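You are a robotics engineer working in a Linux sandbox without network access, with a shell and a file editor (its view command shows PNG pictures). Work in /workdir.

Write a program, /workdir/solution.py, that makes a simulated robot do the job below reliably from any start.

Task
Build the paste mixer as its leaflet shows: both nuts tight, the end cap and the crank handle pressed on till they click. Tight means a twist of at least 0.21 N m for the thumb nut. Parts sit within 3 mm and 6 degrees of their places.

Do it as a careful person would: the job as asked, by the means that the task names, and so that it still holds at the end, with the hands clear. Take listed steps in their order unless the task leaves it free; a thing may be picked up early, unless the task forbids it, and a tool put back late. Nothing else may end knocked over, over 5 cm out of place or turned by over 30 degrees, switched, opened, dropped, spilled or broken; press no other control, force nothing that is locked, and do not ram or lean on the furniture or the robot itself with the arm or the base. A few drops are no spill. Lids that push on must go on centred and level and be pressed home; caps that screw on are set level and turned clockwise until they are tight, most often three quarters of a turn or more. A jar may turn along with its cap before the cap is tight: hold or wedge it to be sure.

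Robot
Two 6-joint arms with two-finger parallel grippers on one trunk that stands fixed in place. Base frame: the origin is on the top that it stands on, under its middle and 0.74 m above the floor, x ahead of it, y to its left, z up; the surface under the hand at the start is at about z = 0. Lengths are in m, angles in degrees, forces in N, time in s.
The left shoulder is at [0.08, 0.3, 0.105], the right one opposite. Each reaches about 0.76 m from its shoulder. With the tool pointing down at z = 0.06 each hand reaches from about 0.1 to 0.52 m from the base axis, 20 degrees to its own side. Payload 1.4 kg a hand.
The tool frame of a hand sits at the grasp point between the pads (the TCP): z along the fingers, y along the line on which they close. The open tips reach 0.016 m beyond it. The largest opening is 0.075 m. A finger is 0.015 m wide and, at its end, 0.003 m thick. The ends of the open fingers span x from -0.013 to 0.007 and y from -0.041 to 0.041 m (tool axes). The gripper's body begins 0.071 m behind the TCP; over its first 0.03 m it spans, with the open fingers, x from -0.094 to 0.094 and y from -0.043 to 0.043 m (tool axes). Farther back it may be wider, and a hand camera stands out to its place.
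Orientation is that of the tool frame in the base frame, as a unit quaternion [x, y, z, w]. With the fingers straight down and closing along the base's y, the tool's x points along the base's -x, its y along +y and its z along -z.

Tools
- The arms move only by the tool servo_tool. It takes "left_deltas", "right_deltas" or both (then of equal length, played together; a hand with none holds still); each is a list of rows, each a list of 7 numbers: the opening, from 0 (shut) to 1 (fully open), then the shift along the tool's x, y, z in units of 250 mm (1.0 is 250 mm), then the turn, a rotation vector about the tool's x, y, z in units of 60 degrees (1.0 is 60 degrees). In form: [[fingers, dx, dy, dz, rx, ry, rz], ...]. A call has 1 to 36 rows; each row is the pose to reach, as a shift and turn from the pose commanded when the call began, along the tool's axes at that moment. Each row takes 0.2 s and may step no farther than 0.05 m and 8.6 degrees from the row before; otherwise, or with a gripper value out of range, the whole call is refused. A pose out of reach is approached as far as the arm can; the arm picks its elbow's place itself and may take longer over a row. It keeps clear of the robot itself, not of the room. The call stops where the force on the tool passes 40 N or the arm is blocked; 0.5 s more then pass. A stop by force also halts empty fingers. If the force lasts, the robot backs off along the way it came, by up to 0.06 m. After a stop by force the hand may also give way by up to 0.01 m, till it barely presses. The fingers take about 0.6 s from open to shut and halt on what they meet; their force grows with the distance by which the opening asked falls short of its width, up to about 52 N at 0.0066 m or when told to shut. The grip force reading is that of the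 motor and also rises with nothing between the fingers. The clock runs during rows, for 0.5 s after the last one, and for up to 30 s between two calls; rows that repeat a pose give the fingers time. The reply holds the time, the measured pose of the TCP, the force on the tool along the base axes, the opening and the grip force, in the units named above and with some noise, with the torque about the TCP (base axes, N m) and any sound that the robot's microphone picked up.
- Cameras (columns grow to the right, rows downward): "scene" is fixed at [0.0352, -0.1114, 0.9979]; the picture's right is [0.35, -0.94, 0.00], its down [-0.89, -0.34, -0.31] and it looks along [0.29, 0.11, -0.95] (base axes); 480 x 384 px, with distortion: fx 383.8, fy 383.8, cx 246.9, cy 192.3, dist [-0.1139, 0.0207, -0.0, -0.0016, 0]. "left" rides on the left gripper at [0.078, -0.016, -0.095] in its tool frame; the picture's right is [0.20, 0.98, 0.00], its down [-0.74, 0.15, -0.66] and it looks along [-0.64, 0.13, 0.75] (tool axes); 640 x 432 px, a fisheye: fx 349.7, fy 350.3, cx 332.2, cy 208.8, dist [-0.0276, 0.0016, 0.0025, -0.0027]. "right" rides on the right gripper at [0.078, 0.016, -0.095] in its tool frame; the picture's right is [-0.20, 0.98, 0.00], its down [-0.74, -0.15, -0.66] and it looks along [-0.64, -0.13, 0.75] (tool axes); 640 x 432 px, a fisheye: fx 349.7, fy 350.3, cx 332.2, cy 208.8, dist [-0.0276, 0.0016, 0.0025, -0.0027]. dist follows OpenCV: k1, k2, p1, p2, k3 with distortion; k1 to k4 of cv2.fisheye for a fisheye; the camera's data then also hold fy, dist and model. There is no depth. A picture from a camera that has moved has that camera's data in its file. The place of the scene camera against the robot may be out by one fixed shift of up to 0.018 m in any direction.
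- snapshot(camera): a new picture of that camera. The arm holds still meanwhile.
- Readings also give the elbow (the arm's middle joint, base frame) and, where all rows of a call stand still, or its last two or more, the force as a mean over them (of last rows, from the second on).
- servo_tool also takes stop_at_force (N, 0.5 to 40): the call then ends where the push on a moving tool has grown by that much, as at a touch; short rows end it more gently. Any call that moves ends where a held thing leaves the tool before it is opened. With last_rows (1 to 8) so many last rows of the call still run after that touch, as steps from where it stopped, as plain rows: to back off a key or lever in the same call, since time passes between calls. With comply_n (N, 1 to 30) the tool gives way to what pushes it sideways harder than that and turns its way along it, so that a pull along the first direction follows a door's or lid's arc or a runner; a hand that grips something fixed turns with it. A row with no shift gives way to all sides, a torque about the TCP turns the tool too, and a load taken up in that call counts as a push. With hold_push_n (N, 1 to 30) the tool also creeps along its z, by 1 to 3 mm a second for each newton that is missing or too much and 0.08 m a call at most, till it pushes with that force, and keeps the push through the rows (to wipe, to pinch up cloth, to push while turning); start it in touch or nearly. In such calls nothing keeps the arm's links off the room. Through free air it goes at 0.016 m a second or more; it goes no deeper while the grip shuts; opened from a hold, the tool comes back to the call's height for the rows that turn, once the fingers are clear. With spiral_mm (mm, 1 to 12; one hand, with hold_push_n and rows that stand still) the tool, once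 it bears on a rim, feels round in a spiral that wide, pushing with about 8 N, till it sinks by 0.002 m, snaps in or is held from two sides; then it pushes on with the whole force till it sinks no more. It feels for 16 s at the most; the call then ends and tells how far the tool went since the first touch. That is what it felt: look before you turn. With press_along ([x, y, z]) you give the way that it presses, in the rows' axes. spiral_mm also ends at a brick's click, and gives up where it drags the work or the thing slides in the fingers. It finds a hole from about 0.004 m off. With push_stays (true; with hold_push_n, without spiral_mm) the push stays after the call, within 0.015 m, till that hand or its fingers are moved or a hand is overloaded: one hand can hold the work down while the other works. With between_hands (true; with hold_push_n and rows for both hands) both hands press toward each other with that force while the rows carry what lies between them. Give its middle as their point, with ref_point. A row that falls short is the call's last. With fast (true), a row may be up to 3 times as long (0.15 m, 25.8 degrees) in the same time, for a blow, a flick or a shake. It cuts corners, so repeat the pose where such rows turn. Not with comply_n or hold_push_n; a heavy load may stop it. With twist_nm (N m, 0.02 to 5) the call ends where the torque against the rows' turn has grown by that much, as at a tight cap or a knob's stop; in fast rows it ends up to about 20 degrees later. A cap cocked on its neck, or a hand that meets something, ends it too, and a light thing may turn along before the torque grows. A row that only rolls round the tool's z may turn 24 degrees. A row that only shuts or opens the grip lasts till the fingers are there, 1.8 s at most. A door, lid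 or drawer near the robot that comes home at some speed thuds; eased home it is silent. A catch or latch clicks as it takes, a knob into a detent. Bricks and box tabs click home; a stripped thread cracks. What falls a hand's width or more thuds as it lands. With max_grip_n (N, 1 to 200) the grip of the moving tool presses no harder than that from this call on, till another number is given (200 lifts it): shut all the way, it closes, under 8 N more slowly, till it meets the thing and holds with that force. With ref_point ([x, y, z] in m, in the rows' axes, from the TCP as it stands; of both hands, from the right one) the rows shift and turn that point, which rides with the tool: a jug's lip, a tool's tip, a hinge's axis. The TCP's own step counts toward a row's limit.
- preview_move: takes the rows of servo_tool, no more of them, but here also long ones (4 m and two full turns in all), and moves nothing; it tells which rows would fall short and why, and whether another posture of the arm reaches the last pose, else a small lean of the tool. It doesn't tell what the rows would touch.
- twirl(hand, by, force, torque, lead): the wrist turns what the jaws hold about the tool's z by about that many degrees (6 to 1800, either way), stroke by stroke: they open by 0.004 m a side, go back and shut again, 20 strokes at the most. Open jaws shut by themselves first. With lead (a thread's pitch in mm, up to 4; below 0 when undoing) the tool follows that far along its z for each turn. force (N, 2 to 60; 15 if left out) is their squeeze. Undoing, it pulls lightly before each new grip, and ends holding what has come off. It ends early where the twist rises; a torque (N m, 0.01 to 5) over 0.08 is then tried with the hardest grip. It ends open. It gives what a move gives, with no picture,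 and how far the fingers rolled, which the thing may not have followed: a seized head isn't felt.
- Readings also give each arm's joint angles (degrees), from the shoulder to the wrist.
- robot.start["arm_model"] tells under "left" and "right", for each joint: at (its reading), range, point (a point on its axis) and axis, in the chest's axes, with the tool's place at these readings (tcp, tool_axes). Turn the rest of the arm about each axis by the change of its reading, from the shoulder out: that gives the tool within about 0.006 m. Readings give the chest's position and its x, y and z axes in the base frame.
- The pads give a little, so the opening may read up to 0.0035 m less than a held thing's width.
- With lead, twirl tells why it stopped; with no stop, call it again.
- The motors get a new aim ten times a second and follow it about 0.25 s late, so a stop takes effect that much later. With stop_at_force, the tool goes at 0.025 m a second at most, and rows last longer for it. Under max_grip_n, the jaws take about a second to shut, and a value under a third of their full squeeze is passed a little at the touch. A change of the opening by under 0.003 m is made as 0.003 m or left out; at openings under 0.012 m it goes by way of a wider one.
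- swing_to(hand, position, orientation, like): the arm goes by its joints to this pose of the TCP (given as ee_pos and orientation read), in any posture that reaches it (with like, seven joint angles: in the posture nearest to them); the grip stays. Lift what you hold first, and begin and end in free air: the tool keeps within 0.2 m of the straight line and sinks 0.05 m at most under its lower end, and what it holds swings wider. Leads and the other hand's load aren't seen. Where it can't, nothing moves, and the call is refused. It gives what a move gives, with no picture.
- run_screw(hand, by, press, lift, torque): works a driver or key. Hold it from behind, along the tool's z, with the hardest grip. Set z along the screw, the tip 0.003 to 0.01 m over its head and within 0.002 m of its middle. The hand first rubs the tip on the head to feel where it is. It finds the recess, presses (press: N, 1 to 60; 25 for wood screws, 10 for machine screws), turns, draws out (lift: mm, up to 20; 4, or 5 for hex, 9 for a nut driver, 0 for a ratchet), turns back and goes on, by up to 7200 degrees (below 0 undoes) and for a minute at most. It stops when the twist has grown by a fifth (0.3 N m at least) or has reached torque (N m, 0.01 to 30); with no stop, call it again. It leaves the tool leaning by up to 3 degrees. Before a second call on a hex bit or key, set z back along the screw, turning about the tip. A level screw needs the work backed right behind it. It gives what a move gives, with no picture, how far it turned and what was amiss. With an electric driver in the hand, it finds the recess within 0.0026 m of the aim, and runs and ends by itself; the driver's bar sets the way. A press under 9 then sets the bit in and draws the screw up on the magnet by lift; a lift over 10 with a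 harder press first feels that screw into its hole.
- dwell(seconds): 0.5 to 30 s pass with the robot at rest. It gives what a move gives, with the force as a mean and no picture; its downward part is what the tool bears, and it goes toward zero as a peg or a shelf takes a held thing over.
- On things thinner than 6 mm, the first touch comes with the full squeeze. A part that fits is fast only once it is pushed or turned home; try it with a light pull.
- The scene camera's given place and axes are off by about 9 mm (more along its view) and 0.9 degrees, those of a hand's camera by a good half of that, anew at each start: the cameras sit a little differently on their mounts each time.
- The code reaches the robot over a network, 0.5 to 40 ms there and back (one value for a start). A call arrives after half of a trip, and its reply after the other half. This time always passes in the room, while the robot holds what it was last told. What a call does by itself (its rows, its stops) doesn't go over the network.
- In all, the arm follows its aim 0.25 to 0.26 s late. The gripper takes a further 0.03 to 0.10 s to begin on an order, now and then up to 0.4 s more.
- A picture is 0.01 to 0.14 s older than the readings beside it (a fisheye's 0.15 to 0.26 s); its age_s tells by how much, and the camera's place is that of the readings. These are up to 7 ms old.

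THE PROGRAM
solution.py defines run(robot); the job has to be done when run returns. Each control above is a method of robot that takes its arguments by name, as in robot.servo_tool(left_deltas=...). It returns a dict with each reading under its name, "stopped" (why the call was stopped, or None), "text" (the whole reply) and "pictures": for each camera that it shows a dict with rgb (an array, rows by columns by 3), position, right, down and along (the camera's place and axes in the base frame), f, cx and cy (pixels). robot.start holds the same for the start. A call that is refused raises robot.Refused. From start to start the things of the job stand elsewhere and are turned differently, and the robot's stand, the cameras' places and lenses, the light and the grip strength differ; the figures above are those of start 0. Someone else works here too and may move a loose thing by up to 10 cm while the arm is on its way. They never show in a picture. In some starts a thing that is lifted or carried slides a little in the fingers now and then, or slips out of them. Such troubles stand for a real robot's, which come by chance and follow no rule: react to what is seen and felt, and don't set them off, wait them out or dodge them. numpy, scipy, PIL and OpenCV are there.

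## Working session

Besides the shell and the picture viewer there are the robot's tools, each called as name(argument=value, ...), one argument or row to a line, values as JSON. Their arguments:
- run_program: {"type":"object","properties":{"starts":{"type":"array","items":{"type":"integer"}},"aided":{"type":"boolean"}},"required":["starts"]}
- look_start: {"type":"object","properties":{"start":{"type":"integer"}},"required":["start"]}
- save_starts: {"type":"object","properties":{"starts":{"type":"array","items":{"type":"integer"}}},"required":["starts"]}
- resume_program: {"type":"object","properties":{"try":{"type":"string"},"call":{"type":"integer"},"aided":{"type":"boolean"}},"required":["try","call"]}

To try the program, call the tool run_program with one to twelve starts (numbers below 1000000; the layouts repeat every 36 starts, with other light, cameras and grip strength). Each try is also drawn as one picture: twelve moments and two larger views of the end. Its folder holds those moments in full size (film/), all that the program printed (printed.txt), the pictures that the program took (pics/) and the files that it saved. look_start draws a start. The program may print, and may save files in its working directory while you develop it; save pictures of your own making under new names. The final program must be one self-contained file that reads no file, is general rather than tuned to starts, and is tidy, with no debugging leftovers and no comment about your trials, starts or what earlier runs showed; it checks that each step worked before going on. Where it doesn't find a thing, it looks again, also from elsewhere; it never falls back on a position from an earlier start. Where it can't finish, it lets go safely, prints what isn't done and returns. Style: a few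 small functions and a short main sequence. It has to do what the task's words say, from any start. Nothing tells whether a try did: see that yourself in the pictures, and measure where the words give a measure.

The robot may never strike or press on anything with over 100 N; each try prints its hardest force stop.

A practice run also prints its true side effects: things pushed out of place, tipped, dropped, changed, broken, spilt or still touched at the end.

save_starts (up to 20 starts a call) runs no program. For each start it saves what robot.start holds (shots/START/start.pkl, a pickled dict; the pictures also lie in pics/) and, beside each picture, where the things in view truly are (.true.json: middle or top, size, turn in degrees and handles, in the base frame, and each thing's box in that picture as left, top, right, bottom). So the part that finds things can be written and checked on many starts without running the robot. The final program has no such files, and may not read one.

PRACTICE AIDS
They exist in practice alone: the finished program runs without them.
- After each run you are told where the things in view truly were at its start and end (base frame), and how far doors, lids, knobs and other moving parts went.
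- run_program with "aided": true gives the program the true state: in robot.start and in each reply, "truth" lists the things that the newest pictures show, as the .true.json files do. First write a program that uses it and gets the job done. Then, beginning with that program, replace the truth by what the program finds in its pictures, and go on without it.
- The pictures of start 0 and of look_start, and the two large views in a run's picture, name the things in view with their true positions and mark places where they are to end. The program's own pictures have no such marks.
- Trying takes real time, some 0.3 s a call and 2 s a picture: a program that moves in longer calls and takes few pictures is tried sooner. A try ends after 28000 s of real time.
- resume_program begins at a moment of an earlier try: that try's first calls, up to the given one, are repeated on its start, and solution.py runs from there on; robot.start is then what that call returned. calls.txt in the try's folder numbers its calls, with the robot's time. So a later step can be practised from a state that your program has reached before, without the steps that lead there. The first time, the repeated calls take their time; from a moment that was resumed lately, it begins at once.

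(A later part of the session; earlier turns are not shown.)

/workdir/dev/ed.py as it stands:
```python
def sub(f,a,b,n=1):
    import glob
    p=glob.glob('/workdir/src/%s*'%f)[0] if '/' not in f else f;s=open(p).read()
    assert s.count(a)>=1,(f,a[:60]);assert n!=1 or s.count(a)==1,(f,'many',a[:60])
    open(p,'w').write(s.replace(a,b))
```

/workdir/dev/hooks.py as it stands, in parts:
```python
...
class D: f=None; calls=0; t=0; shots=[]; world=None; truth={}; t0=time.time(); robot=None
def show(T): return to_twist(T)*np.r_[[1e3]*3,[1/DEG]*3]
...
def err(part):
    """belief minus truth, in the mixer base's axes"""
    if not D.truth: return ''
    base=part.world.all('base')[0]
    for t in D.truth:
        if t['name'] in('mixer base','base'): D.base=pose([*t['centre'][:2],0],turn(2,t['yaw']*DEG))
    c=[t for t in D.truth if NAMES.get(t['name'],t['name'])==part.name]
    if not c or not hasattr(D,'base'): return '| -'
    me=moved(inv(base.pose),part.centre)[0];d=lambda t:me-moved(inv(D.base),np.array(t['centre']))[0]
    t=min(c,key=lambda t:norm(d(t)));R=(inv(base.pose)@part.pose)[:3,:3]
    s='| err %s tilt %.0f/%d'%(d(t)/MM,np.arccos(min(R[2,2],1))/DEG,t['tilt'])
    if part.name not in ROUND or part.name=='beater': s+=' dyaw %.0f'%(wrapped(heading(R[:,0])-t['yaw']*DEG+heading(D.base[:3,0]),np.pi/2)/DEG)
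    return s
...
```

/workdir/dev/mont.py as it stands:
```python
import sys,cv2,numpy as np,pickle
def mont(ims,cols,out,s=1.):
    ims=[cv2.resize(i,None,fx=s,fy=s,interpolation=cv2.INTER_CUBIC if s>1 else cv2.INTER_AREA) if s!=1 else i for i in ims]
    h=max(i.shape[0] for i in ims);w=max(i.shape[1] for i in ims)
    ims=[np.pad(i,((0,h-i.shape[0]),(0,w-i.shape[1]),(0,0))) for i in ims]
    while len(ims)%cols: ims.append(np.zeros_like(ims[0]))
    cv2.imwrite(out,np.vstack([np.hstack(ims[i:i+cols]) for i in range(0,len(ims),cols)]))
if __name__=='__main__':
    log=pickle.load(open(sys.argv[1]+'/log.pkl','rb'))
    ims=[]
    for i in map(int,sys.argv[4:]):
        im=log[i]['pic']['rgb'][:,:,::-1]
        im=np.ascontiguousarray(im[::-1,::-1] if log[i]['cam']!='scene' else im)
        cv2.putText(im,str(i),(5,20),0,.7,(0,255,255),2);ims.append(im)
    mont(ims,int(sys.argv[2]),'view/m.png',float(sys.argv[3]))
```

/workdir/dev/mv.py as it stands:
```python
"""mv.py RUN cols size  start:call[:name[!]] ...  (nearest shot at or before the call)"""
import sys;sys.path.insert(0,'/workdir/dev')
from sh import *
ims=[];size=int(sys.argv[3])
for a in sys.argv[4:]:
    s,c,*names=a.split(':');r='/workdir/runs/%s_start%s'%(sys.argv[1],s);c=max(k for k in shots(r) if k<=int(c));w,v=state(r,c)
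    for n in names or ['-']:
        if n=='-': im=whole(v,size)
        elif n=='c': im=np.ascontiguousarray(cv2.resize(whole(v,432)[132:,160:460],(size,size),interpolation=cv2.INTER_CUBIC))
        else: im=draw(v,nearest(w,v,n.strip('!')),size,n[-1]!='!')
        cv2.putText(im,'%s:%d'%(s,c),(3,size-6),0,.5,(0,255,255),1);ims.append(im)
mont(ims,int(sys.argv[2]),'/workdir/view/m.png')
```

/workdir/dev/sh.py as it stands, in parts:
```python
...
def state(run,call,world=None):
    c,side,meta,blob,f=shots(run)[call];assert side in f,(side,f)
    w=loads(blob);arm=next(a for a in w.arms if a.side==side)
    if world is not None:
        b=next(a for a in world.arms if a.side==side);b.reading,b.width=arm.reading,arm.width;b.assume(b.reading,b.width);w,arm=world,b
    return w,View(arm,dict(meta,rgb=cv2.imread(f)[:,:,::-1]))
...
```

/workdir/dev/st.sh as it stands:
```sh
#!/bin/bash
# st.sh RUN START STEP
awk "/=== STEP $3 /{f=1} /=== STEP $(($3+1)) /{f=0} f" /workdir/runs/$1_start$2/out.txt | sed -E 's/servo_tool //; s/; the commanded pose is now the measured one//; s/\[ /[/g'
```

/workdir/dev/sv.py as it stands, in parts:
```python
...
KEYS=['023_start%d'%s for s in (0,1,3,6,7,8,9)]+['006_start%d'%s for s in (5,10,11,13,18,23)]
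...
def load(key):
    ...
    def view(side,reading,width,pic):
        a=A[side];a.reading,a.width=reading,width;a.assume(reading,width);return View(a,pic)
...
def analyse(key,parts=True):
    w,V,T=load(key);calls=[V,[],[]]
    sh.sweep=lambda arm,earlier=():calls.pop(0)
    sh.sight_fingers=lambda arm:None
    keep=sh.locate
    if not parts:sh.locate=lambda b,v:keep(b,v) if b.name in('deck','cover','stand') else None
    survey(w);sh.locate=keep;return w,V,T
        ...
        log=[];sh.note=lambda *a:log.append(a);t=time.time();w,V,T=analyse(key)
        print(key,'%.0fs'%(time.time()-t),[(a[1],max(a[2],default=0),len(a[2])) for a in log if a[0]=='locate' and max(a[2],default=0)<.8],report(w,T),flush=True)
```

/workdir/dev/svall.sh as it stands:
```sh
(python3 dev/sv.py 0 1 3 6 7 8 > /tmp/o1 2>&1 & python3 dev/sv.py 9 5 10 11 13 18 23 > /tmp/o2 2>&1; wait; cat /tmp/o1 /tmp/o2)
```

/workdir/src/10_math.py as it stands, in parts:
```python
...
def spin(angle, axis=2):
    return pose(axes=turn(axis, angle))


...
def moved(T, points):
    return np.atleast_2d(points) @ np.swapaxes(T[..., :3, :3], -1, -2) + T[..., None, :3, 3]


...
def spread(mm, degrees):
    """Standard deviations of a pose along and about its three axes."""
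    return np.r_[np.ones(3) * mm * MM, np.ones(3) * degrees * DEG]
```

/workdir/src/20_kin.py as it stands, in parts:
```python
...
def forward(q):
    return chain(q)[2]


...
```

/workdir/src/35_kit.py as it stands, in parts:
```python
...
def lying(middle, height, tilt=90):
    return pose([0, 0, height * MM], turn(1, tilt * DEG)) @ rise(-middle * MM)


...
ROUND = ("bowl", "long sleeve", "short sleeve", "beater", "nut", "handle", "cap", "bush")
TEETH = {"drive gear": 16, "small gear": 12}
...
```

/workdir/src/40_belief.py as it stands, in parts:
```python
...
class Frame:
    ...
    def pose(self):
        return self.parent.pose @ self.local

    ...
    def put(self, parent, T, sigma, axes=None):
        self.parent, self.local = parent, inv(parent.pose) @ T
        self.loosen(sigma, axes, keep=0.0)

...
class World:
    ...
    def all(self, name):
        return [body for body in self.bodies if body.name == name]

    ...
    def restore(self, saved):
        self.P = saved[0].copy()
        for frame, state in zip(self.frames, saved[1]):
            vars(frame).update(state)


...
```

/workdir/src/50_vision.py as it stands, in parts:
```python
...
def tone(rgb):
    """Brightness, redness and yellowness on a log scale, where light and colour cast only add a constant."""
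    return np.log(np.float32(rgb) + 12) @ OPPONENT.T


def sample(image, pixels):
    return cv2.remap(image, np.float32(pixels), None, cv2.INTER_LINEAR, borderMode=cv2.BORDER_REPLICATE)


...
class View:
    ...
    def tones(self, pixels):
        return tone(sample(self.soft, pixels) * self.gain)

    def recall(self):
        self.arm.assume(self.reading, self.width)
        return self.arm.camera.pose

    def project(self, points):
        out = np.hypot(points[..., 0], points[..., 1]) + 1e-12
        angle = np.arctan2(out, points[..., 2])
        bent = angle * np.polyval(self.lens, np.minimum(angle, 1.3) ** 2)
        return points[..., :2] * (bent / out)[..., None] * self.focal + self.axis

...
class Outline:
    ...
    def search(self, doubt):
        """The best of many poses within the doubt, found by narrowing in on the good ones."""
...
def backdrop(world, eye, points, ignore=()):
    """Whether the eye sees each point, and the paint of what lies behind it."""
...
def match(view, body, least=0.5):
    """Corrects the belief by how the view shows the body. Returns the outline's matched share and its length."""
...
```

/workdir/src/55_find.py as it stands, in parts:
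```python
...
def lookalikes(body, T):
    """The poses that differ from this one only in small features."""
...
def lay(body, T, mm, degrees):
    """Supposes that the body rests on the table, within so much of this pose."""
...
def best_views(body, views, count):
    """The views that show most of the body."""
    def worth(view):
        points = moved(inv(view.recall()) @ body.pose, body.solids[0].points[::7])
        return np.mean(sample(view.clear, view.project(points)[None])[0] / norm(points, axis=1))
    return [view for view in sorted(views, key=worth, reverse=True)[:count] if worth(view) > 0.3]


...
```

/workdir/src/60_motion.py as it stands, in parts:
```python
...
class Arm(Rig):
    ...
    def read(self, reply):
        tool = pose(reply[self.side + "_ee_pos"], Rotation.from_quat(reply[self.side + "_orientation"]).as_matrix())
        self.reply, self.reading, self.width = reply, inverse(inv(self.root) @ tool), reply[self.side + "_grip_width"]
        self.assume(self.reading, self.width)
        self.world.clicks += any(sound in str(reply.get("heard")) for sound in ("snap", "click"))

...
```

View /workdir/view/m.png

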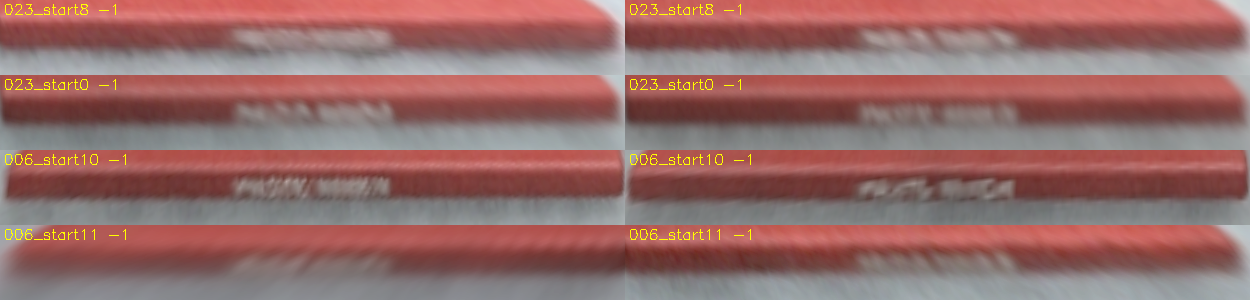

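```bash
cd /workdir && sed -i "s/turn(2,t\['yaw'\]\*DEG))$/turn(2,(t['yaw']%180-180)*DEG))/" dev/hooks.py && grep -n "D.base=" dev/hooks.py; cat > /tmp/a.py <<'E'
import sys;sys.path.insert(0,'/workdir/dev')
from sv import *
sh.note=lambda *a:0
def gleam(view,body):
    camera=view.recall()
    points=moved(body.pose,np.vstack([s.points for s in body.solids if not s.paint]));points=points[::len(points)//150+1]
    pixels=view.project(moved(inv(camera),points))[None]
    behind=backdrop(body.world,camera[:3,3],points)[1]
    seen=backdrop(body.world,camera[:3,3],points,[body])[0]&(sample(view.clear,pixels)[0]>0)
    if seen.mean()<.5:return np.nan
    odd=(view.tones(pixels)[0]-tone(behind))[seen];odd[:,0]-=np.median(odd[:,0])
    return np.median(norm(odd-np.median(odd,0),axis=1))
for key in KEYS[int(sys.argv[1])::2]:
    w,V,T=analyse(key);D.truth=T
    for b in w.bodies:
        if b.name in('deck','beater','crank') and b.known:
            vs=best_views(b,V,4);out=[];e=err(b)
            for U in lookalikes(b,b.pose)[::-1]:
                b.local=U;out.append(np.array([gleam(v,b) for v in vs]))
            print(key[4:],b.name,out[1],out[0],e[-8:])
E
(python3 /tmp/a.py 0 > /tmp/o1 & python3 /tmp/a.py 1 >/tmp/o2; wait; cat /tmp/o1 /tmp/o2 | sort -k2,2)
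```

```text
78:        if t['name'] in('mixer base','base'): D.base=pose([*t['centre'][:2],0],turn(2,(t['yaw']%180-180)*DEG))
start0 beater [0.07 0.06  nan 0.04] [0.01 0.02 0.01 0.02]  dyaw -2
start1 beater [0.06 0.06 0.07 0.07] [0.01 0.01 0.02 0.02] 3 dyaw 0
start10 beater [0.08 0.07 0.05 0.07] [ nan 0.01 0.01  nan]  dyaw -0
start10 beater [0.1  0.05 0.07 0.08] [0.01  nan 0.01 0.01] 3 dyaw 1
start11 beater [0.05 0.08  nan 0.05] [0.02 0.01 0.02 0.01]  dyaw 17
start11 beater [0.07 0.07 0.04  nan] [0.02  nan 0.02 0.02]  dyaw -3
start13 beater [0.07 0.07 0.06 0.09] [0.01 0.02 0.01 0.01] 3 dyaw 1
start13 beater [0.07 0.07 0.08 0.09] [0.04 0.02 0.02 0.02] 3 dyaw 0
start18 beater [0.03 0.05 0.06 0.06] [0.01 0.06 0.02 0.04] 3 dyaw 2
start18 beater [0.06 0.07 0.08 0.05] [0.01 0.02 0.02 0.03] 3 dyaw 0
start23 beater [0.06 0.04 0.06 0.04] [0.01 0.02 0.02 0.01]  dyaw -0
start3 beater [0.05 0.07  nan 0.06] [0.04 0.05 0.07  nan]  dyaw -2
start3 beater [0.05 0.07 0.08 0.07] [0.01 0.09 0.01 0.02] 3 dyaw 0
start5 beater [0.04 0.05 0.05 0.04] [ nan 0.01 0.01 0.01] 3 dyaw 6
start5 beater [0.05 0.07 0.05  nan] [0.02 0.02 0.01 0.02] 3 dyaw 1
start6 beater [0.06 0.05 0.06 0.06] [0.02 0.03 0.02 0.04] 3 dyaw 1
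start6 beater [0.07 0.05 0.04 0.05] [0.02 0.01 0.01 0.01] 3 dyaw 0
start7 beater [0.04 0.04 0.05 0.06] [0.01 0.01 0.01  nan]  dyaw -4
start7 beater [0.08 0.09 0.05  nan] [0.01  nan 0.02 0.01]  dyaw -5
start8 beater [0.09 0.08 0.08 0.07] [0.01 0.01 0.01 0.02] 3 dyaw 1
start8 beater [0.09 0.09 0.07 0.06] [0.02 0.01 0.02 0.02] 3 dyaw 2
start9 beater [0.03 0.06 0.05 0.06] [0.01 0.03 0.03 0.02] 3 dyaw 3
start9 beater [0.05 0.05 0.07 0.07] [0.01 0.01 0.01 0.02]  dyaw -1
start0 crank [0.09 0.16 0.12 0.12] [0.06 0.05 0.06 0.07]  dyaw -0
start1 crank [0.18 0.07 0.15 0.07] [0.04 0.04 0.09 0.04] 0 dyaw 1
start10 crank [0.08 0.08 0.1   nan] [0.04 0.06 0.01 0.01] 0 dyaw 0
start11 crank [0.13 0.08 0.07 0.08] [0.07 0.06 0.07 0.06]  dyaw -0
start13 crank [0.1  0.08 0.06 0.07] [0.04 0.07 0.02 0.02] 0 dyaw 0
start18 crank [0.14 0.11 0.09 0.1 ] [0.07 0.08 0.07 0.03]  dyaw -0
start23 crank [0.16 0.13 0.06 0.08] [0.06 0.09 0.02 0.11]  dyaw -0
start3 crank [0.1  0.06 0.04 0.09] [0.04 0.08 0.04 0.03] 0 dyaw 0
start5 crank [0.15 0.14 0.1  0.08] [0.06 0.07 0.1  0.13] 0 dyaw 0
start6 crank [0.05 0.13 0.15 0.08] [0.03 0.06 0.08 0.09] 0 dyaw 0
start7 crank [0.17 0.05 0.07 0.15] [0.05 0.05 0.06 0.13]  dyaw -0
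start8 crank [0.09 0.15 0.11 0.18] [0.07 0.02 0.11 0.08] 0 dyaw 0
start9 crank [0.06 0.06 0.08 0.24] [0.04 0.05 0.02 0.03] 0 dyaw 0
start0 deck [0.22 0.31 0.19 0.2 ] [0.01 0.01  nan 0.02]  dyaw -1
start1 deck [0.24 0.21 0.29 0.23] [0.01 0.01 0.02 0.02]  dyaw -0
start10 deck [0.34 0.18  nan 0.14] [0.01 0.01 0.02 0.02] 0 dyaw 0
start11 deck [0.31 0.34 0.16 0.28] [0.04 0.02 0.03 0.04] 0 dyaw 0
start13 deck [0.25 0.17 0.16 0.15] [0.01 0.33 0.31 0.02] 6 dyaw 0
start18 deck [0.17 0.21 0.19 0.14] [0.02  nan  nan 0.02]  dyaw -0
start23 deck [0.01 0.01 0.01 0.02] [0.18 0.28 0.29 0.23] 0 dyaw 0
start3 deck [0.15 0.22 0.27 0.16] [0.01 0.02 0.02 0.02]  dyaw -1
start5 deck [0.26 0.2  0.17 0.24] [0.02 0.02 0.02 0.01] 0 dyaw 0
start6 deck [0.28 0.26 0.17 0.24] [0.02 0.01 0.02 0.02]  dyaw -0
start7 deck [0.24 0.11 0.16 0.13] [0.06 0.08 0.12 0.01]  dyaw -0
start8 deck [0.14 0.15 0.15 0.22] [0.02 0.02 0.02 0.03]  dyaw -0
start9 deck [0.36 0.33 0.18 0.12] [0.01 0.01 0.01 0.02]  dyaw -1
```

```bash
cd /workdir && cat > /tmp/e.py <<'E'
import sys;sys.path.insert(0,'/workdir/dev')
from ed import sub
sub('55_','''    if body.name in TEETH:
        return list(T @ spin(np.arange(TEETH[body.name] // 4) * 2 * np.pi / TEETH[body.name]))
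    if body.name in ("deck", "cover", "crank") or abs(T[2, 2]) < 0.5:
        main = body.solids[0]
        middle = pose(moved(T, (main.low + main.high) / 2)[0])
        return [T, middle @ spin(np.pi) @ inv(middle) @ T]
    return [T]
''','''    if body.name in TEETH and not lies(T):
        return T @ spin(np.arange(TEETH[body.name] // 4) * 2 * np.pi / TEETH[body.name])
    count = 12 if lies(T) else 1 + (body.name in ("deck", "cover", "crank"))
    return pivot(body, T) @ spin(np.arange(count) * 2 * np.pi / count) @ inv(pivot(body, T)) @ T
''')
sub('55_','''def lookalikes(''','''def lies(T):
    return abs(T[2, 2]) < 0.7


def pivot(body, T):
    """A level frame in the middle of the body's main solid."""
    return pose(moved(T, (body.solids[0].low + body.solids[0].high) / 2)[0])


def lookalikes(''')
sub('55_','''    if abs(T[2, 2]) > 0.9 and body.name in ROUND:
        degrees = 0
    height, tilt = (6, 3) if body.name in ("deck", "cover") else (0.3, 0.8) if abs(T[2, 2]) < 0.5 else (0.05, 0.03)
    main = body.solids[0]
    body.put(body.world, T, spread([mm, mm, height], [tilt, tilt, degrees]),
             pose(moved(T, (main.low + main.high) / 2)[0]))
''','''    if body.name in ROUND and not lies(T):
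        degrees = 0
    height, tilt = (6, 3) if body.name in ("deck", "cover") else (0.3, 0.8) if lies(T) else (0.05, 0.03)
    body.put(body.world, T, spread([mm, mm, height], [tilt, tilt, degrees]), pivot(body, T))
''')
sub('55_','moved(rest, (main.low + main.high) / 2)[0, 2], rest','pivot(body, rest)[2, 3], rest')
sub('55_','symmetric = rest[2, 2] > 0.9 and','symmetric = not lies(rest) and')
sub('65_','if abs(T[2, 2]) < 0.7:','if lies(T):')
sub('55_','''def trial(body, T, views):''','''def gleam(view, body):
    """How uneven the picture is where the body's bare steel should be; 1 where that cannot be seen."""
    camera = view.recall()
    points = moved(body.pose, np.vstack([solid.points for solid in body.solids if not solid.paint]))
    points = points[::len(points) // 150 + 1]
    pixels = view.project(moved(inv(camera), points))[None]
    seen = backdrop(body.world, camera[:3, 3], points, [body])[0] & (sample(view.clear, pixels)[0] > 0)
    odd = (view.tones(pixels)[0] - tone(backdrop(body.world, camera[:3, 3], points)[1]))[seen]
    return np.median(norm(odd - np.median(odd, 0), axis=1)) if seen.mean() > 0.5 else 1.0


def trial(body, T, views):''')
sub('55_','''    shares = [(0.0, 1.0)]
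    if max(first, default=0) > 0.4:
        lay(body, body.pose, 0.7, 2)
        shares += [match(view, body) for view in views]
    T = body.pose
    body.world.restore(saved)
    share, length = np.array(shares).T
    return share @ length / length.sum(), T
''','''    score = 0.0
    if max(first, default=0) > 0.4:
        lay(body, body.pose, 0.7, 2)
        share, length = np.transpose([match(view, body) for view in views])
        score = share @ length / (length.sum() + 1)
        if body.name in ("deck", "beater"):
            score *= min(1, *(gleam(view, body) / 0.05 for view in views)) ** 0.2
    T = body.pose
    body.world.restore(saved)
    return score, T
''')
sub('55_','''        trials += [trial(body, U, views) for U in lookalikes(body, T)[1:] if score > 0.3]
''','''        trials += [trial(body, U, views) for U in lookalikes(body, T if score > 0.3 else guess)[1:] if score > 0.3 or lies(T)]
''')
sub('35_','''    "beater": [lying(58, 15, 83)], "handle": [lying(15, 11)]}''','''    "beater": [lying(58, 15, 83)], "handle": [lying(15, 11), pose()], "long sleeve": [pose(), lying(28, 10)],
    "short sleeve": [pose(), lying(15, 10)], "cap": [pose(), lying(7, 9)], "drive gear": [pose(), lying(10, 24.6, 111)]}''')
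E
python3 /tmp/e.py; sed -i 's/max(a\[2\],default=0)<.8\]/max(a[2],default=0)<(.66 if a[1] in ("bowl","small gear") else .8)]/' dev/sv.py; bash dev/svall.sh
```

```text
023_start0 21s [] ['cover | err [-0.14  3.08 -1.7 ] tilt 2/0 dyaw -1', 'crank | err [ 0.51 -3.88 -0.03] tilt 0/0 dyaw -0']
023_start1 21s [('nut', 0.75, 6)] ['crank | err [ 2.32  3.2  -0.03] tilt 0/0 dyaw 1', 'small gear | err [ 2.83  2.06 -0.54] tilt 0/0 dyaw 0']
023_start3 22s [('drive gear', 0.75, 16)] []
023_start6 21s [] []
023_start7 20s [('bowl', 0.65, 6)] ['drive gear | err [ 1.83 -3.04 -0.47] tilt 0/0 dyaw -0', 'beater | err [-0.12 -3.67 -0.53] tilt 82/81 dyaw 8']
023_start8 19s [] []
023_start9 21s [('short sleeve', 0.78, 13)] []
006_start5 19s [] ['beater | err [ 3.77 -0.56 -0.29] tilt 83/83 dyaw 6']
006_start10 20s [] ['deck | err [-0.68 -3.78  1.32] tilt 0/0 dyaw 0', 'cover | err [-1.98 -3.7  -0.88] tilt 1/0 dyaw 0']
006_start11 21s [] []
006_start13 24s [] []
006_start18 20s [] ['beater | err [ 0.03 -3.73 -0.12] tilt 83/83 dyaw 0']
006_start23 20s [] []
```

```bash
cd /workdir && sed -i 's/"handle": \[lying(15, 11), pose()\]/"handle": [lying(15, 11)]/' src/35_kit.py; grep -h "locate handle" runs/023_start*/out.txt; for s in 0 3 9; do dev/st.sh 023 $s 17 | cut -c1-150 | grep -v press | head -8; done; for s in 0 3 9; do dev/st.sh 023 $s 8 | cut -c1-150 ; done; grep -h "FITTED bush\|FITTED bowl\|FITTED long" runs/023_start{0,3,9}/out.txt | cut -c1-100
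```

```text
[108] locate handle [1.0, 0.78]
[108] locate handle [1.0, 0.79]
[108] locate handle [0.73, 1.0]
[108] locate handle [0.77, 0.99]
[108] locate handle [1.0, 0.8]
[108] locate handle [0.76, 1.0]
[108] locate handle [0.67, 0.98]
[108] locate handle [0.8, 1.0]
[108] locate handle [0.82, 1.0]
[969] === STEP 17 handle t 1178 real 2851 cpu 91
[969] plan handle right cost 2.5 2 tilt 60
[982] gripped handle width 20.9 off [0.5 -0.2 -0.4] | -
[984] jolt handle 0.88 -> 1.00
[984] jolt handle 1.00 -> 1.00
[984] held 1.00 [1.6 -0.2 -0.9 0.3 4. -1.1] w 20.9 | -
[987] held 0.77 [0.1 0. -0.1 -0.1 -0.3 0. ] w 20.9 | -
[987] parent 0.66 [0.9 -0.2 48.9 -0.1 0.7 0. ] | err [1.2 0.3 1.7] tilt 2/3 dyaw 0
[1020] === STEP 17 handle t 1218 real 3118 cpu 94
[1020] plan handle right cost 2.9 2 tilt 65
[1032] gripped handle width 20.8 off [-0.1 -0.5 0.1] | -
[1034] held 0.78 [0. -0.2 -0.4 -0.1 -0.2 -0.2] w 20.8 | -
[1037] held 0.70 [0. -0.1 -0.1 -0.1 0. -0.1] w 20.8 | -
[1037] jolt crank 0.61 -> 0.84
[1037] parent 0.84 [-1.2 0.3 49. -1. 2.2 1.7] | err [-0.4 0.3 1.7] tilt 2/3 dyaw 0
[1040] held 0.67 [0.1 -0. -0.1 -0.2 0.1 0. ] w 20.8 | -
[797] === STEP 17 handle t 952 real 2274 cpu 91
[797] plan handle right cost 3.1 2 tilt 50
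[809] gripped handle width 20.6 off [-1.3 -0.3 -0.1] | -
[811] held 0.72 [-1.2 -0.1 -1. -0.2 0.6 -0.3] w 20.6 | -
[814] held 0.90 [0.1 0.1 -0.5 -0.3 -1.6 -0.5] w 20.6 | -
[814] parent 0.72 [-0.2 0.2 48.9 -0. 0.3 0.1] | err [1. 0. 2.1] tilt 1/2 dyaw 0
[818] held 0.89 [0.1 0. -0.1 0. -0.2 -0. ] w 20.6 | -
[818] parent 0.58 [-0.3 0.1 48.9 -0. 0.3 0.1] | err [1. -0.1 2.1] tilt 1/2 dyaw 0
[419] === STEP 8 small gear t 428 real 1108 cpu 74
[419] plan small gear left cost 0.7 2 tilt 20
[428] square ['0.83', '0.64', '0.61'] | err [1.2 1.3 -0.4] tilt 0/0 dyaw 0
[429] gripped small gear width 18.5 off [-0.9 -0.4 -0.8] | err [1.5 1.3 -0.3] tilt 0/0 dyaw -1
[431] held 0.69 [0.2 0.2 -0.5 -0.1 -0.4 0. ] w 18.5 | err [1.7 0.8 0.3] tilt 0/0 dyaw 0
[434] held 0.67 [0.2 -0. -0.3 0.1 -0. 0. ] w 18.5 | err [0.2 0.3 0.3] tilt 0/1 dyaw -0
[434] parent 0.83 [18.1 0.1 -50. -0.1 -0.1 135. ] | err [-0.3 -0.2 -1.6] tilt 0/0 dyaw -1
[437] held 0.71 [0.1 -0. -0.2 0. -0. -0. ] w 18.5 | err [0. 0.5 0.4] tilt 0/1 dyaw -0
[437] parent 0.92 [18. 0.2 -50. -0.3 0. 135. ] | err [-0.4 0. -1.6] tilt 0/0 dyaw -1
[443] sunk [-0.2 0.1 -0.2] twist 0 [3.0, -1.5, 2.9] | err [0.5 0.7 -0.3] tilt 0/0 dyaw -0
[446] FITTED small gear 0.78 [-0.3 0.7 -0.2 -0.1 -0.1 -0.2] | err [0.3 0.2 -0.2] tilt 0/0 dyaw -0
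[441] === STEP 8 small gear t 451 real 1126 cpu 79
[441] plan small gear left cost 0.8 2 tilt 30
[449] square ['0.73', '0.63', '0.62'] | err [-0.5 1.5 -0.5] tilt 0/0 dyaw 0
[450] gripped small gear width 18.4 off [0.5 1.4 -2.6] | err [1.4 0. -1.8] tilt 0/0 dyaw -1
[452] held 0.46 [-0. 0. 0. 0. -0. 0.] w 18.4 | err [0.2 1.1 -0.1] tilt 1/1 dyaw -1
[455] held 0.56 [-0.6 0.2 -1.1 -0.1 -0.3 -0.1] w 18.4 | err [0.4 0.5 0.3] tilt 0/1 dyaw -0
[455] parent 0.84 [18.5 0.5 -50. -0. 0.2 104.9] | err [-0.4 -0.1 -1.5] tilt 0/0 dyaw -36
[460] held 0.53 [0.2 -0. -0.3 0. 0.1 -0. ] w 18.4 | err [1.3 -0.3 -0.5] tilt 0/1 dyaw -1
[460] jolt beater 0.62 -> 0.82
[460] parent 0.82 [18.3 -0.8 -50. 0.3 0.5 104.8] | err [-0.3 -1.3 -1.6] tilt 1/0 dyaw -36
[466] sunk [1.2 -1.1 17.2] twist 0 [2.4, -2.3, 4.3] | err [0.9 0.1 0.1] tilt 0/1 dyaw -0
[467] rub [2.6 1. 17.4 0.3 -0.4 0.3]
[468] rub [-2. -2.9 17.4 -0.5 0.4 -0.3]
[469] rub [3.3 0.8 17. 0.4 -0.5 0.4]
[470] rub [-1.5 1.2 17.5 0.5 0.4 -0. ]
[471] rub [3.4 -1.1 17.6 -0. -0.4 0.3]
[472] rub [-1.1 1.3 17.2 0.3 0.3 0.1]
[473] rub [1.6 -8. 17.9 -1.4 -0.3 0.1]
[474] rub [2.5 2. 17.2 0.6 -0.4 0.3]
[475] rub [-3.7 -0.7 17.3 -0.1 0.6 -0.3]
[476] rub [9.9 1. 17.7 0.1 -1.6 1.1]
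[478] held 0.59 [0.2 -0. -0.4 -0.1 -0. -0.3] w 18.4 | err [0.9 0. 1.3] tilt 1/1 dyaw -1
[486] sunk [0.5 -1.8 17.6] twist -4 [-0.3, -0.9, 2.7] | err [0.7 -0.2 -0.5] tilt 0/0 dyaw -0
[487] rub [3.5 1.8 17.5 0.2 -0.6 -3.6]
[488] rub [-2.6 -2.7 17.9 -0.5 0.3 -4.3]
[489] rub [3.2 1.2 17.7 0.1 -0.8 -4. ]
[490] rub [-2.1 1.8 18. 0.2 0.3 -4.2]
[491] rub [5.9 -3.2 18. -0.6 -1.2 -3.8]
[492] rub [-2.1 3. 17.5 0.5 0.2 -3.9]
[493] rub [1. -8.1 18.7 -1.5 -0.6 -4.1]
[494] rub [1.6 4.7 17.6 0.8 -0.4 -3.8]
[495] rub [-8.4 1.5 17.9 0.2 1.5 -4.5]
[496] rub [9.8 1.5 17.8 0.1 -1.8 -3.1]
[498] held 0.60 [0.2 -0. -0.3 -0. 0.1 -0.1] w 18.4 | err [0.7 0.2 0.3] tilt 1/1 dyaw -1
[503] sunk [1.3 -1. 18.2] twist 4 [1.4, -1.4, 2.7] | err [-0.3 -0.6 0.1] tilt 0/0 dyaw -0
[504] rub [3.3 2.6 17.9 0.2 -0.7 4.3]
[505] rub [-4.1 -1.7 18. -0.3 0.6 3.6]
[506] rub [2.2 1.7 17.6 0.1 -0.6 4.3]
[507] rub [-4. 3.4 17.7 0.4 0.5 3.9]
[508] rub [5.5 -3. 18. -0.7 -1.1 4.4]
[509] rub [-3.9 8.5 17.7 1.1 0.7 4.1]
[510] rub [1. -6.2 18.3 -1.3 -0. 3.9]
[511] rub [1.7 4.2 18.2 0.6 -0.4 4.4]
[512] rub [-7.8 0.6 17.7 -0. 1.4 3.4]
[513] rub [10.6 3.3 18.2 0.2 -1.8 4.8]
[515] held 0.63 [0.2 -0. -0.3 -0.2 -0.1 -0.3] w 18.4 | err [0. 0.4 1.2] tilt 1/1 dyaw -1
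[519] sunk [0.8 -1.4 17.6] twist -8 [1.1, -0.7, 5.8] | err [0.2 -0. -0.5] tilt 0/0 dyaw -0
[520] rub [2.9 1.7 17.2 0.3 -0.2 -7.8]
[521] rub [-2.7 -1.7 17.9 -0.5 0.6 -8.5]
[522] rub [3.4 2. 17.6 0.1 -0.3 -8. ]
[523] rub [-1.3 2. 17.8 0.1 0.6 -8.4]
[524] rub [7.1 -2.6 18. -0.6 -0.9 -7.9]
[525] rub [-1.7 3.1 17.9 0.2 0.6 -8.3]
[526] rub [2.3 -6.6 18.5 -1.5 -0.4 -8.3]
[527] rub [2.4 3.3 17.7 0.3 -0.3 -7.6]
[528] rub [-3.5 0.7 17.9 -0.1 0.8 -8.1]
[529] rub [9.6 1.3 18. 0.1 -1.6 -7.4]
[531] held 0.61 [-0. -0. -0.1 -0.1 0.2 -0.1] w 18.4 | err [0.3 -0. 0.7] tilt 1/1 dyaw -1
[536] sunk [0.5 -0.6 18. ] twist 8 [1.0, -0.4, 3.3] | err [0.5 -0.6 0.9] tilt 0/1 dyaw -0
[537] rub [2.7 2.5 18. 0.1 -0.9 8.6]
[538] rub [-1.1 -0.7 18.2 -0.4 -0. 7.9]
[539] rub [3.3 2.6 18.3 0.2 -0.9 8.5]
[540] rub [-1.8 2.4 18. 0.3 0.1 8.2]
[541] rub [4.2 -2.7 18.2 -0.8 -0.8 8.2]
[542] rub [-2.2 3. 18.1 0.2 0.5 8.1]
[543] rub [0.6 -2.1 18.7 -0.5 -0.1 8.1]
[544] rub [1.7 3.6 17.8 0.4 -0.4 8.4]
[545] rub [-3.4 0.5 17.8 -0.2 0.8 7.7]
[546] rub [5. 1.5 18.3 0.1 -1. 8.7]
[548] held 0.64 [0.1 -0. -0.2 -0.2 -0.4 -0.2] w 18.4 | err [-1.3 0.4 0.8] tilt 0/0 dyaw 0
[553] sunk [0.6 -1.1 17.8] twist -12 [0.9, -1.2, 4.5] | err [-0.1 -1.3 -0.3] tilt 0/1 dyaw -0
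[554] rub [3.3 1.1 17.4 0.3 -0.4 -11.8]
[555] rub [-1.9 -2.5 18. -0.4 0.3 -12.3]
[556] rub [2.2 -0.4 17.8 0. -0. -11.8]
[557] rub [-2.5 1.9 17.9 0.2 0.7 -12.3]
[558] rub [6.9 -3.3 18. -0.5 -1.2 -11.7]
[559] rub [-1.6 2.6 18.5 0.4 0.3 -12.2]
[560] rub [2. -7.2 18. -1.3 -0.3 -12.3]
[561] rub [2. 4.5 17.9 0.7 -0.3 -11.6]
[562] rub [-6.9 0.9 18.5 0. 1.3 -12.5]
[563] rub [9.2 0.8 18.3 0.2 -1.7 -11.1]
[565] held 0.61 [-0. -0. -0. -0.2 0.2 -0.2] w 18.4 | err [-0.4 -0.1 0.6] tilt 1/1 dyaw 0
[569] sunk [0.5 -1.3 18.3] twist 12 [0.1, -1.8, 3.2] | err [-0.8 -0.4 0.3] tilt 0/0 dyaw -0
[570] rub [1.9 3.2 17.6 0.3 -0.6 12.2]
[571] rub [-2.5 -0.7 17.6 -0.1 0.2 11.7]
[572] rub [3.1 3.1 17.4 0.4 -0.9 12.5]
[573] rub [-2.5 2.6 17.9 0.4 0.1 12. ]
[574] rub [4. -0.7 14.6 0.3 -0.9 12.2]
[577] sunk [1.5 0.2 0.3] twist 12 [1.7, -2.4, 4.2] | err [-0.6 0.1 0.3] tilt 0/1 dyaw -0
[580] FITTED small gear 0.81 [1.6 0.7 0.7 -0.7 -0.2 12.5] | err [-1.2 0.1 0.6] tilt 0/0 dyaw 0
[409] === STEP 8 small gear t 415 real 500 cpu 27
[409] plan small gear left cost 1.1 2 tilt 0
[417] square ['0.86', '0.55', '0.53'] | err [-0.2 -0.5 -0.5] tilt 0/0 dyaw 0
[418] gripped small gear width 18.5 off [0.1 -0.3 -0.5] | err [-0.2 -0.9 -1.2] tilt 1/0 dyaw -1
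[420] held 0.53 [-0.3 0.2 -0.6 0. 0. -0.3] w 18.5 | err [-0.4 -1.3 -0.1] tilt 1/0 dyaw -0
[423] held 0.67 [0.1 -0. -0.3 0.1 -0.1 -0.1] w 18.5 | err [0.2 -0.3 0.5] tilt 0/1 dyaw 0
[423] parent 0.60 [18.5 0.5 -50. 0.1 0.2 135. ] | err [0.1 -0.6 -1.3] tilt 0/0 dyaw -0
[426] held 0.69 [0.1 -0. -0.2 0. 0. -0.1] w 18.5 | err [-0.3 0.2 0.7] tilt 0/1 dyaw 0
[426] parent 0.55 [18.6 0.6 -50. 0.1 0.3 135. ] | err [0.2 -0.4 -1.3] tilt 0/0 dyaw -0
[430] sunk [0.2 1.2 17.4] twist 0 [4.0, -2.4, 6.9] | err [0.4 -0.9 -0.4] tilt 1/0 dyaw -0
[431] rub [1.5 2. 16.7 0.4 -0.1 -0. ]
[432] rub [-1.3 -3.9 15.9 -1.3 0.5 0. ]
[433] rub [4.4 3.1 12.2 -0. -0.7 -0.3]
[435] sunk [1.4 1. 7.2] twist 0 [1.0, -1.4, 5.0] | err [-1. 0.2 -0.6] tilt 1/1 dyaw -0
[436] rub [2.8 1.7 7.3 0.5 -0.2 -0. ]
[437] rub [-0.2 -5. 5.2 -1.1 0.8 0. ]
[438] sunk [-0.8 -1.7 -0.5] twist 0 [1.2, -0.7, 2.4] | err [-0.3 -0.1 -0.3] tilt 1/1 dyaw 0
[441] FITTED small gear 0.76 [-1. -2.4 -0. -0.5 0.4 0. ] | err [-0.9 -0.5 0.2] tilt 1/0 dyaw -0
[150] FITTED long sleeve 0.80 [ 1.4 0.4 1.1 0.5 -0.7 0. ] | err [0.2 2.4 1.2] tilt 1/0
[189] FITTED long sleeve 0.82 [ 0.4 -2.1 0.8 -0.9 0.2 -0.1] | err [ 1.1 -0.1 0.8] tilt 1/0
[216] FITTED bowl 0.40 [ 0.8 5. 1. 1.1 0. -0.2] | err [-0.1 1.6 1. ] tilt 1/0
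[284] FITTED bush 0.22 [ 0.4 -2.1 -0.2 -0.5 -0.6 -0.3] | err [-0.2 1.1 -0.2] tilt 1/0
[149] FITTED long sleeve 0.71 [ 1. 1.1 1. -0.4 -0.2 0.1] | err [-1.3 0.9 1. ] tilt 0/0
[195] FITTED long sleeve 0.00 [ 0.5 -0.6 1.5 -0.1 0.1 0. ] | err [ 0.8 -0.2 1.5] tilt 0/0
[229] FITTED bowl 0.55 [ 1.1 -2.2 0.1 1.8 -1.1 0. ] | err [-1.3 1.3 0.1] tilt 2/0
[302] FITTED bush 0.32 [-0.1 0. 1.1 0.1 -0.3 -0. ] | err [ 0.1 -0.2 1.1] tilt 1/0
[154] FITTED long sleeve 0.75 [ 0.5 1. 1.5 -0.2 -0.4 0.1] | err [-1.1 -0.8 1.5] tilt 0/0
[195] FITTED long sleeve 0.93 [ 0.4 0.6 0.7 0.4 -0.2 0.2] | err [-0.2 -0.7 0.7] tilt 0/0
[226] FITTED bowl 0.24 [-1.3 3.9 1.4 1.3 0.4 0.2] | err [-0.4 2.2 1.4] tilt 1/0
[296] FITTED bush 0.33 [ 0.5 -1.4 -0.6 0.2 -0.6 -0.1] | err [ 0.4 1.4 -0. ] tilt 1/0
```

```bash
cd /workdir && python3 dev/mv.py 023 4 300 0:284:bush 3:302:bush 0:216:bowl 9:226:bowl 3:195:c 3:195:long 3:452:small 3:460:small 9:420:small 9:426:small 0:216:c 9:226:c
```

```text
(no output)
```

View /workdir/view/m.png

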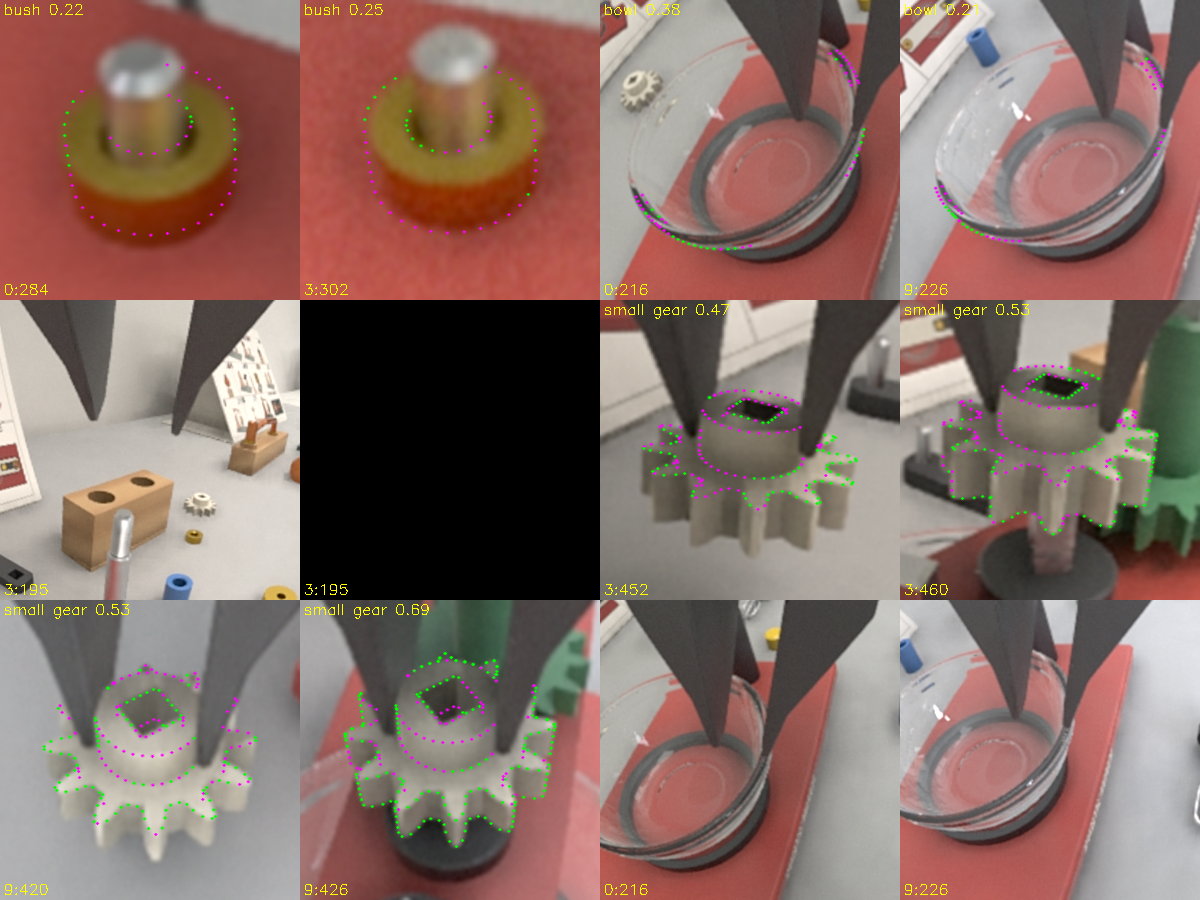

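```bash
cd /workdir && for s in 0 1 3 6 7 8 9; do dev/st.sh 023 $s 2 | grep "gripped\|held\|sunk" | head -3| cut -c1-130; done; grep -h "gripped beater" runs/023_start*/out.txt | cut -c1-120; cat > /tmp/a.py <<'E'
import sys;sys.path.insert(0,'/workdir/dev')
from sh import *
import re
for s in (0,1,3,6,7,8,9):
    r='/workdir/runs/023_start%d'%s;c=int(re.search(r'\[(\d+)\] gripped bowl',open(r+'/out.txt').read())[1])
    P=pickle.load(open(r+'/plays.pkl','rb'));p={x[0]:x for x in P}
    a=max(k for k in p if k<c)
    w,v=state(r,c+2);b=w.all('bowl')[0]
    print(s,'hand moved on closing',show(inv(forward(p[a][3]))@forward(p[c][3])),'bowl at',b.local[:3,3]*1e3,'F',p[c][4][:3]-p[a][4][:3])
E
python3 /tmp/a.py
```

```text
[198] gripped bowl width 4.8 off [-0.6 0.4 -1.3] | err [-1.7 -3.2 0. ] tilt 1/3
[200] held 0.63 [-1.6 0.3 -0.2 1.1 0.2 6. ] w 4.8 | err [-4. 1.3 0.6] tilt 2/3
[203] held 0.63 [-0. -0. 0.1 0.2 -0.1 0. ] w 4.8 | err [-0.5 2. -0. ] tilt 1/1
[200] gripped bowl width 4.3 off [-0.9 0.1 -0.3] | err [5.7 0.3 -0.2] tilt 1/2
[202] held 0.87 [-3. 0. 1.4 -0.6 3.3 -1.5] w 4.3 | err [2.7 -0.1 -0. ] tilt 5/3
[205] held 0.67 [-0. -0. 0.2 0.2 -0.1 -0.3] w 4.3 | err [1.3 1.9 0.7] tilt 1/2
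[206] gripped bowl width 3.5 off [-0.5 0.3 -1.8] | err [-2.7 -5.6 1.5] tilt 0/3
[208] held 0.68 [-1. 0.6 -0.1 1.7 0.2 3.7] w 3.5 | err [-4.5 -2.8 1.2] tilt 3/4
[211] held 0.42 [-0.1 -0. 0. 0. -0. -0. ] w 3.5 | err [-2.3 -0.3 -1.5] tilt 1/2
[213] gripped bowl width 4.2 off [0.3 0.6 -0.5] | err [1.4 -7.5 1.4] tilt 1/3
[215] held 0.45 [-0. -0. -0. 0. 0. 0.] w 4.2 | err [2.6 -8.4 2.2] tilt 1/3
[218] held 0.40 [0.1 -0. -0.1 0. -0. -0.1] w 4.2 | err [0.2 -7.6 1.8] tilt 1/3
[210] gripped bowl width 4.1 off [-1.7 0.7 -3.2] | err [-0.3 -3.2 -1.3] tilt 0/3
[212] held 0.45 [0. 0. -0. -0. -0. 0.] w 4.1 | err [-1. -4.6 0.2] tilt 1/3
[215] held 0.47 [-0. 0. -0. -0. -0. 0.] w 4.1 | err [1.7 -5.3 -1.4] tilt 1/3
[221] gripped bowl width 4.8 off [-0.3 0.5 0.4] | err [0.4 -9. -0.1] tilt 0/3
[223] held 0.84 [-5.6 -0.1 0.8 2. 6.6 2.7] w 4.8 | err [-3. -6.5 -1. ] tilt 7/3
[226] held 0.84 [0. -0. 0.1 0. 0.4 0.2] w 4.6 | err [-1. 2. -3.1] tilt 2/4
[205] gripped bowl width 4.2 off [-0.1 0.2 -1.7] | err [2.1 -7.8 -0.4] tilt 1/3
[207] held 0.75 [-2.8 0. -0.3 -0.3 1. 5.4] w 4.2 | err [-2.9 -3.7 1.5] tilt 3/3
[210] held 0.65 [-0. -0. 0. 0. 0.1 0. ] w 4.2 | err [-0.3 2.8 1.2] tilt 1/3
[294] gripped beater width 7.0 off [-0.6 0.3 -1. ] | err [ 1.6 -3.6 -0.2] tilt 83/83 dyaw -0
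[312] gripped beater width 7.0 off [ 0.1 -0.8 0.2] | err [-1.4 -3.2 -1.4] tilt 82/84 dyaw 0
[356] gripped beater width 7.0 off [1. 0.3 0.1] | err [ 0.1 0. -0. ] tilt 83/83 dyaw 0
[339] gripped beater width 7.0 off [-1.2 -0. 0.2] | err [-1.1 1.4 0.2] tilt 84/83 dyaw -0
[521] gripped beater width 7.0 off [-0.3 0.3 0. ] | err [ 1.1 -2.3 -1.5] tilt 83/83 dyaw -0
[543] gripped beater width 9.9 off [ 0.6 -0.1 -0.9] | err [ 0.7 -1.9 -0.5] tilt 82/81 dyaw -9
[356] gripped beater width 6.9 off [-0.4 -0.6 -0.3] | err [142.1 169.3 -1. ] tilt 83/83 dyaw 24
[314] gripped beater width 7.0 off [-0.9 0.2 -0.4] | err [-3.1 -1.7 -1.5] tilt 83/83 dyaw -1
[369] gripped beater width 7.0 off [ 0.9 -0.4 -2.8] | err [ -7.7 -10. -1.6] tilt 84/83 dyaw 1
[387] gripped beater width 9.7 off [1.6 1.1 1. ] | err [ 1.2 0.5 -0.6] tilt 83/82 dyaw 13
[324] gripped beater width 7.0 off [-1.3 -1.1 -1.2] | err [-0.5 -0.6 -0.2] tilt 84/83 dyaw 0
[366] gripped beater width 7.0 off [-0.6 -0. -1.1] | err [ 3.7 -0.4 -0.4] tilt 83/83 dyaw 1
[386] gripped beater width 7.0 off [ 1. -0.8 0.3] | err [ 2.3 0.8 -1.1] tilt 83/84 dyaw -1
[321] gripped beater width 6.8 off [-0.7 -0.4 -0.5] | err [ 0.2 -4.2 -1. ] tilt 83/84 dyaw -2
[690] gripped beater width 9.9 off [-0.1 0.3 0.2] | err [-0.4 -5. -0.5] tilt 82/81 dyaw 8
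[328] gripped beater width 6.9 off [-0.2 -0.8 -0.3] | err [ 2.6 -1.9 -0.7] tilt 83/83 dyaw 1
[365] gripped beater width 7.1 off [ 0.4 -0.4 -1.1] | err [-0.4 -5. -0.9] tilt 83/83 dyaw -0
[306] gripped beater width 7.0 off [ 0.3 -0.3 -0.8] | err [-2. -0.6 -0.5] tilt 83/83 dyaw 1
[344] gripped beater width 7.0 off [1.6 0.8 1.5] | err [ 2.9 -2.9 0.1] tilt 82/83 dyaw -1
[363] gripped beater width 7.0 off [ 0.5 -1.5 0.3] | err [-0.2 1.1 -1.4] tilt 83/83 dyaw -1
0 hand moved on closing [ 0.84  1.69 -0.23 -0.45  0.35  0.15] bowl at [ 2.84 43.32 57.48] F [-0.3  0.1  2.6]
1 hand moved on closing [ 0.32 -0.79 -0.21  0.48  0.21  0.  ] bowl at [ 11.07 -43.07  56.6 ] F [-0.8 -1.   0.9]
3 hand moved on closing [ 0.37  1.92 -1.7  -0.48  0.04  0.02] bowl at [10.84 43.11 58.04] F [0.3 0.2 2.2]
6 hand moved on closing [ 1.74 -2.5  -0.83  0.92  0.55 -0.18] bowl at [  1.76 -43.59  56.52] F [-0.2  1.1  2.6]
7 hand moved on closing [ 0.31  1.24  0.89 -0.35 -0.09 -0.  ] bowl at [11.77 43.04 59.56] F [1.8 1.3 3.3]
8 hand moved on closing [ 0.73  1.61 -0.2  -0.31  0.09  0.22] bowl at [ 2.11 43.43 55.73] F [ 1.9 -1.   2.8]
9 hand moved on closing [ 0.76  1.3   0.43 -0.71  0.17  0.24] bowl at [ 1.8  43.44 57.85] F [ 0.8 -1.   3.2]
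```

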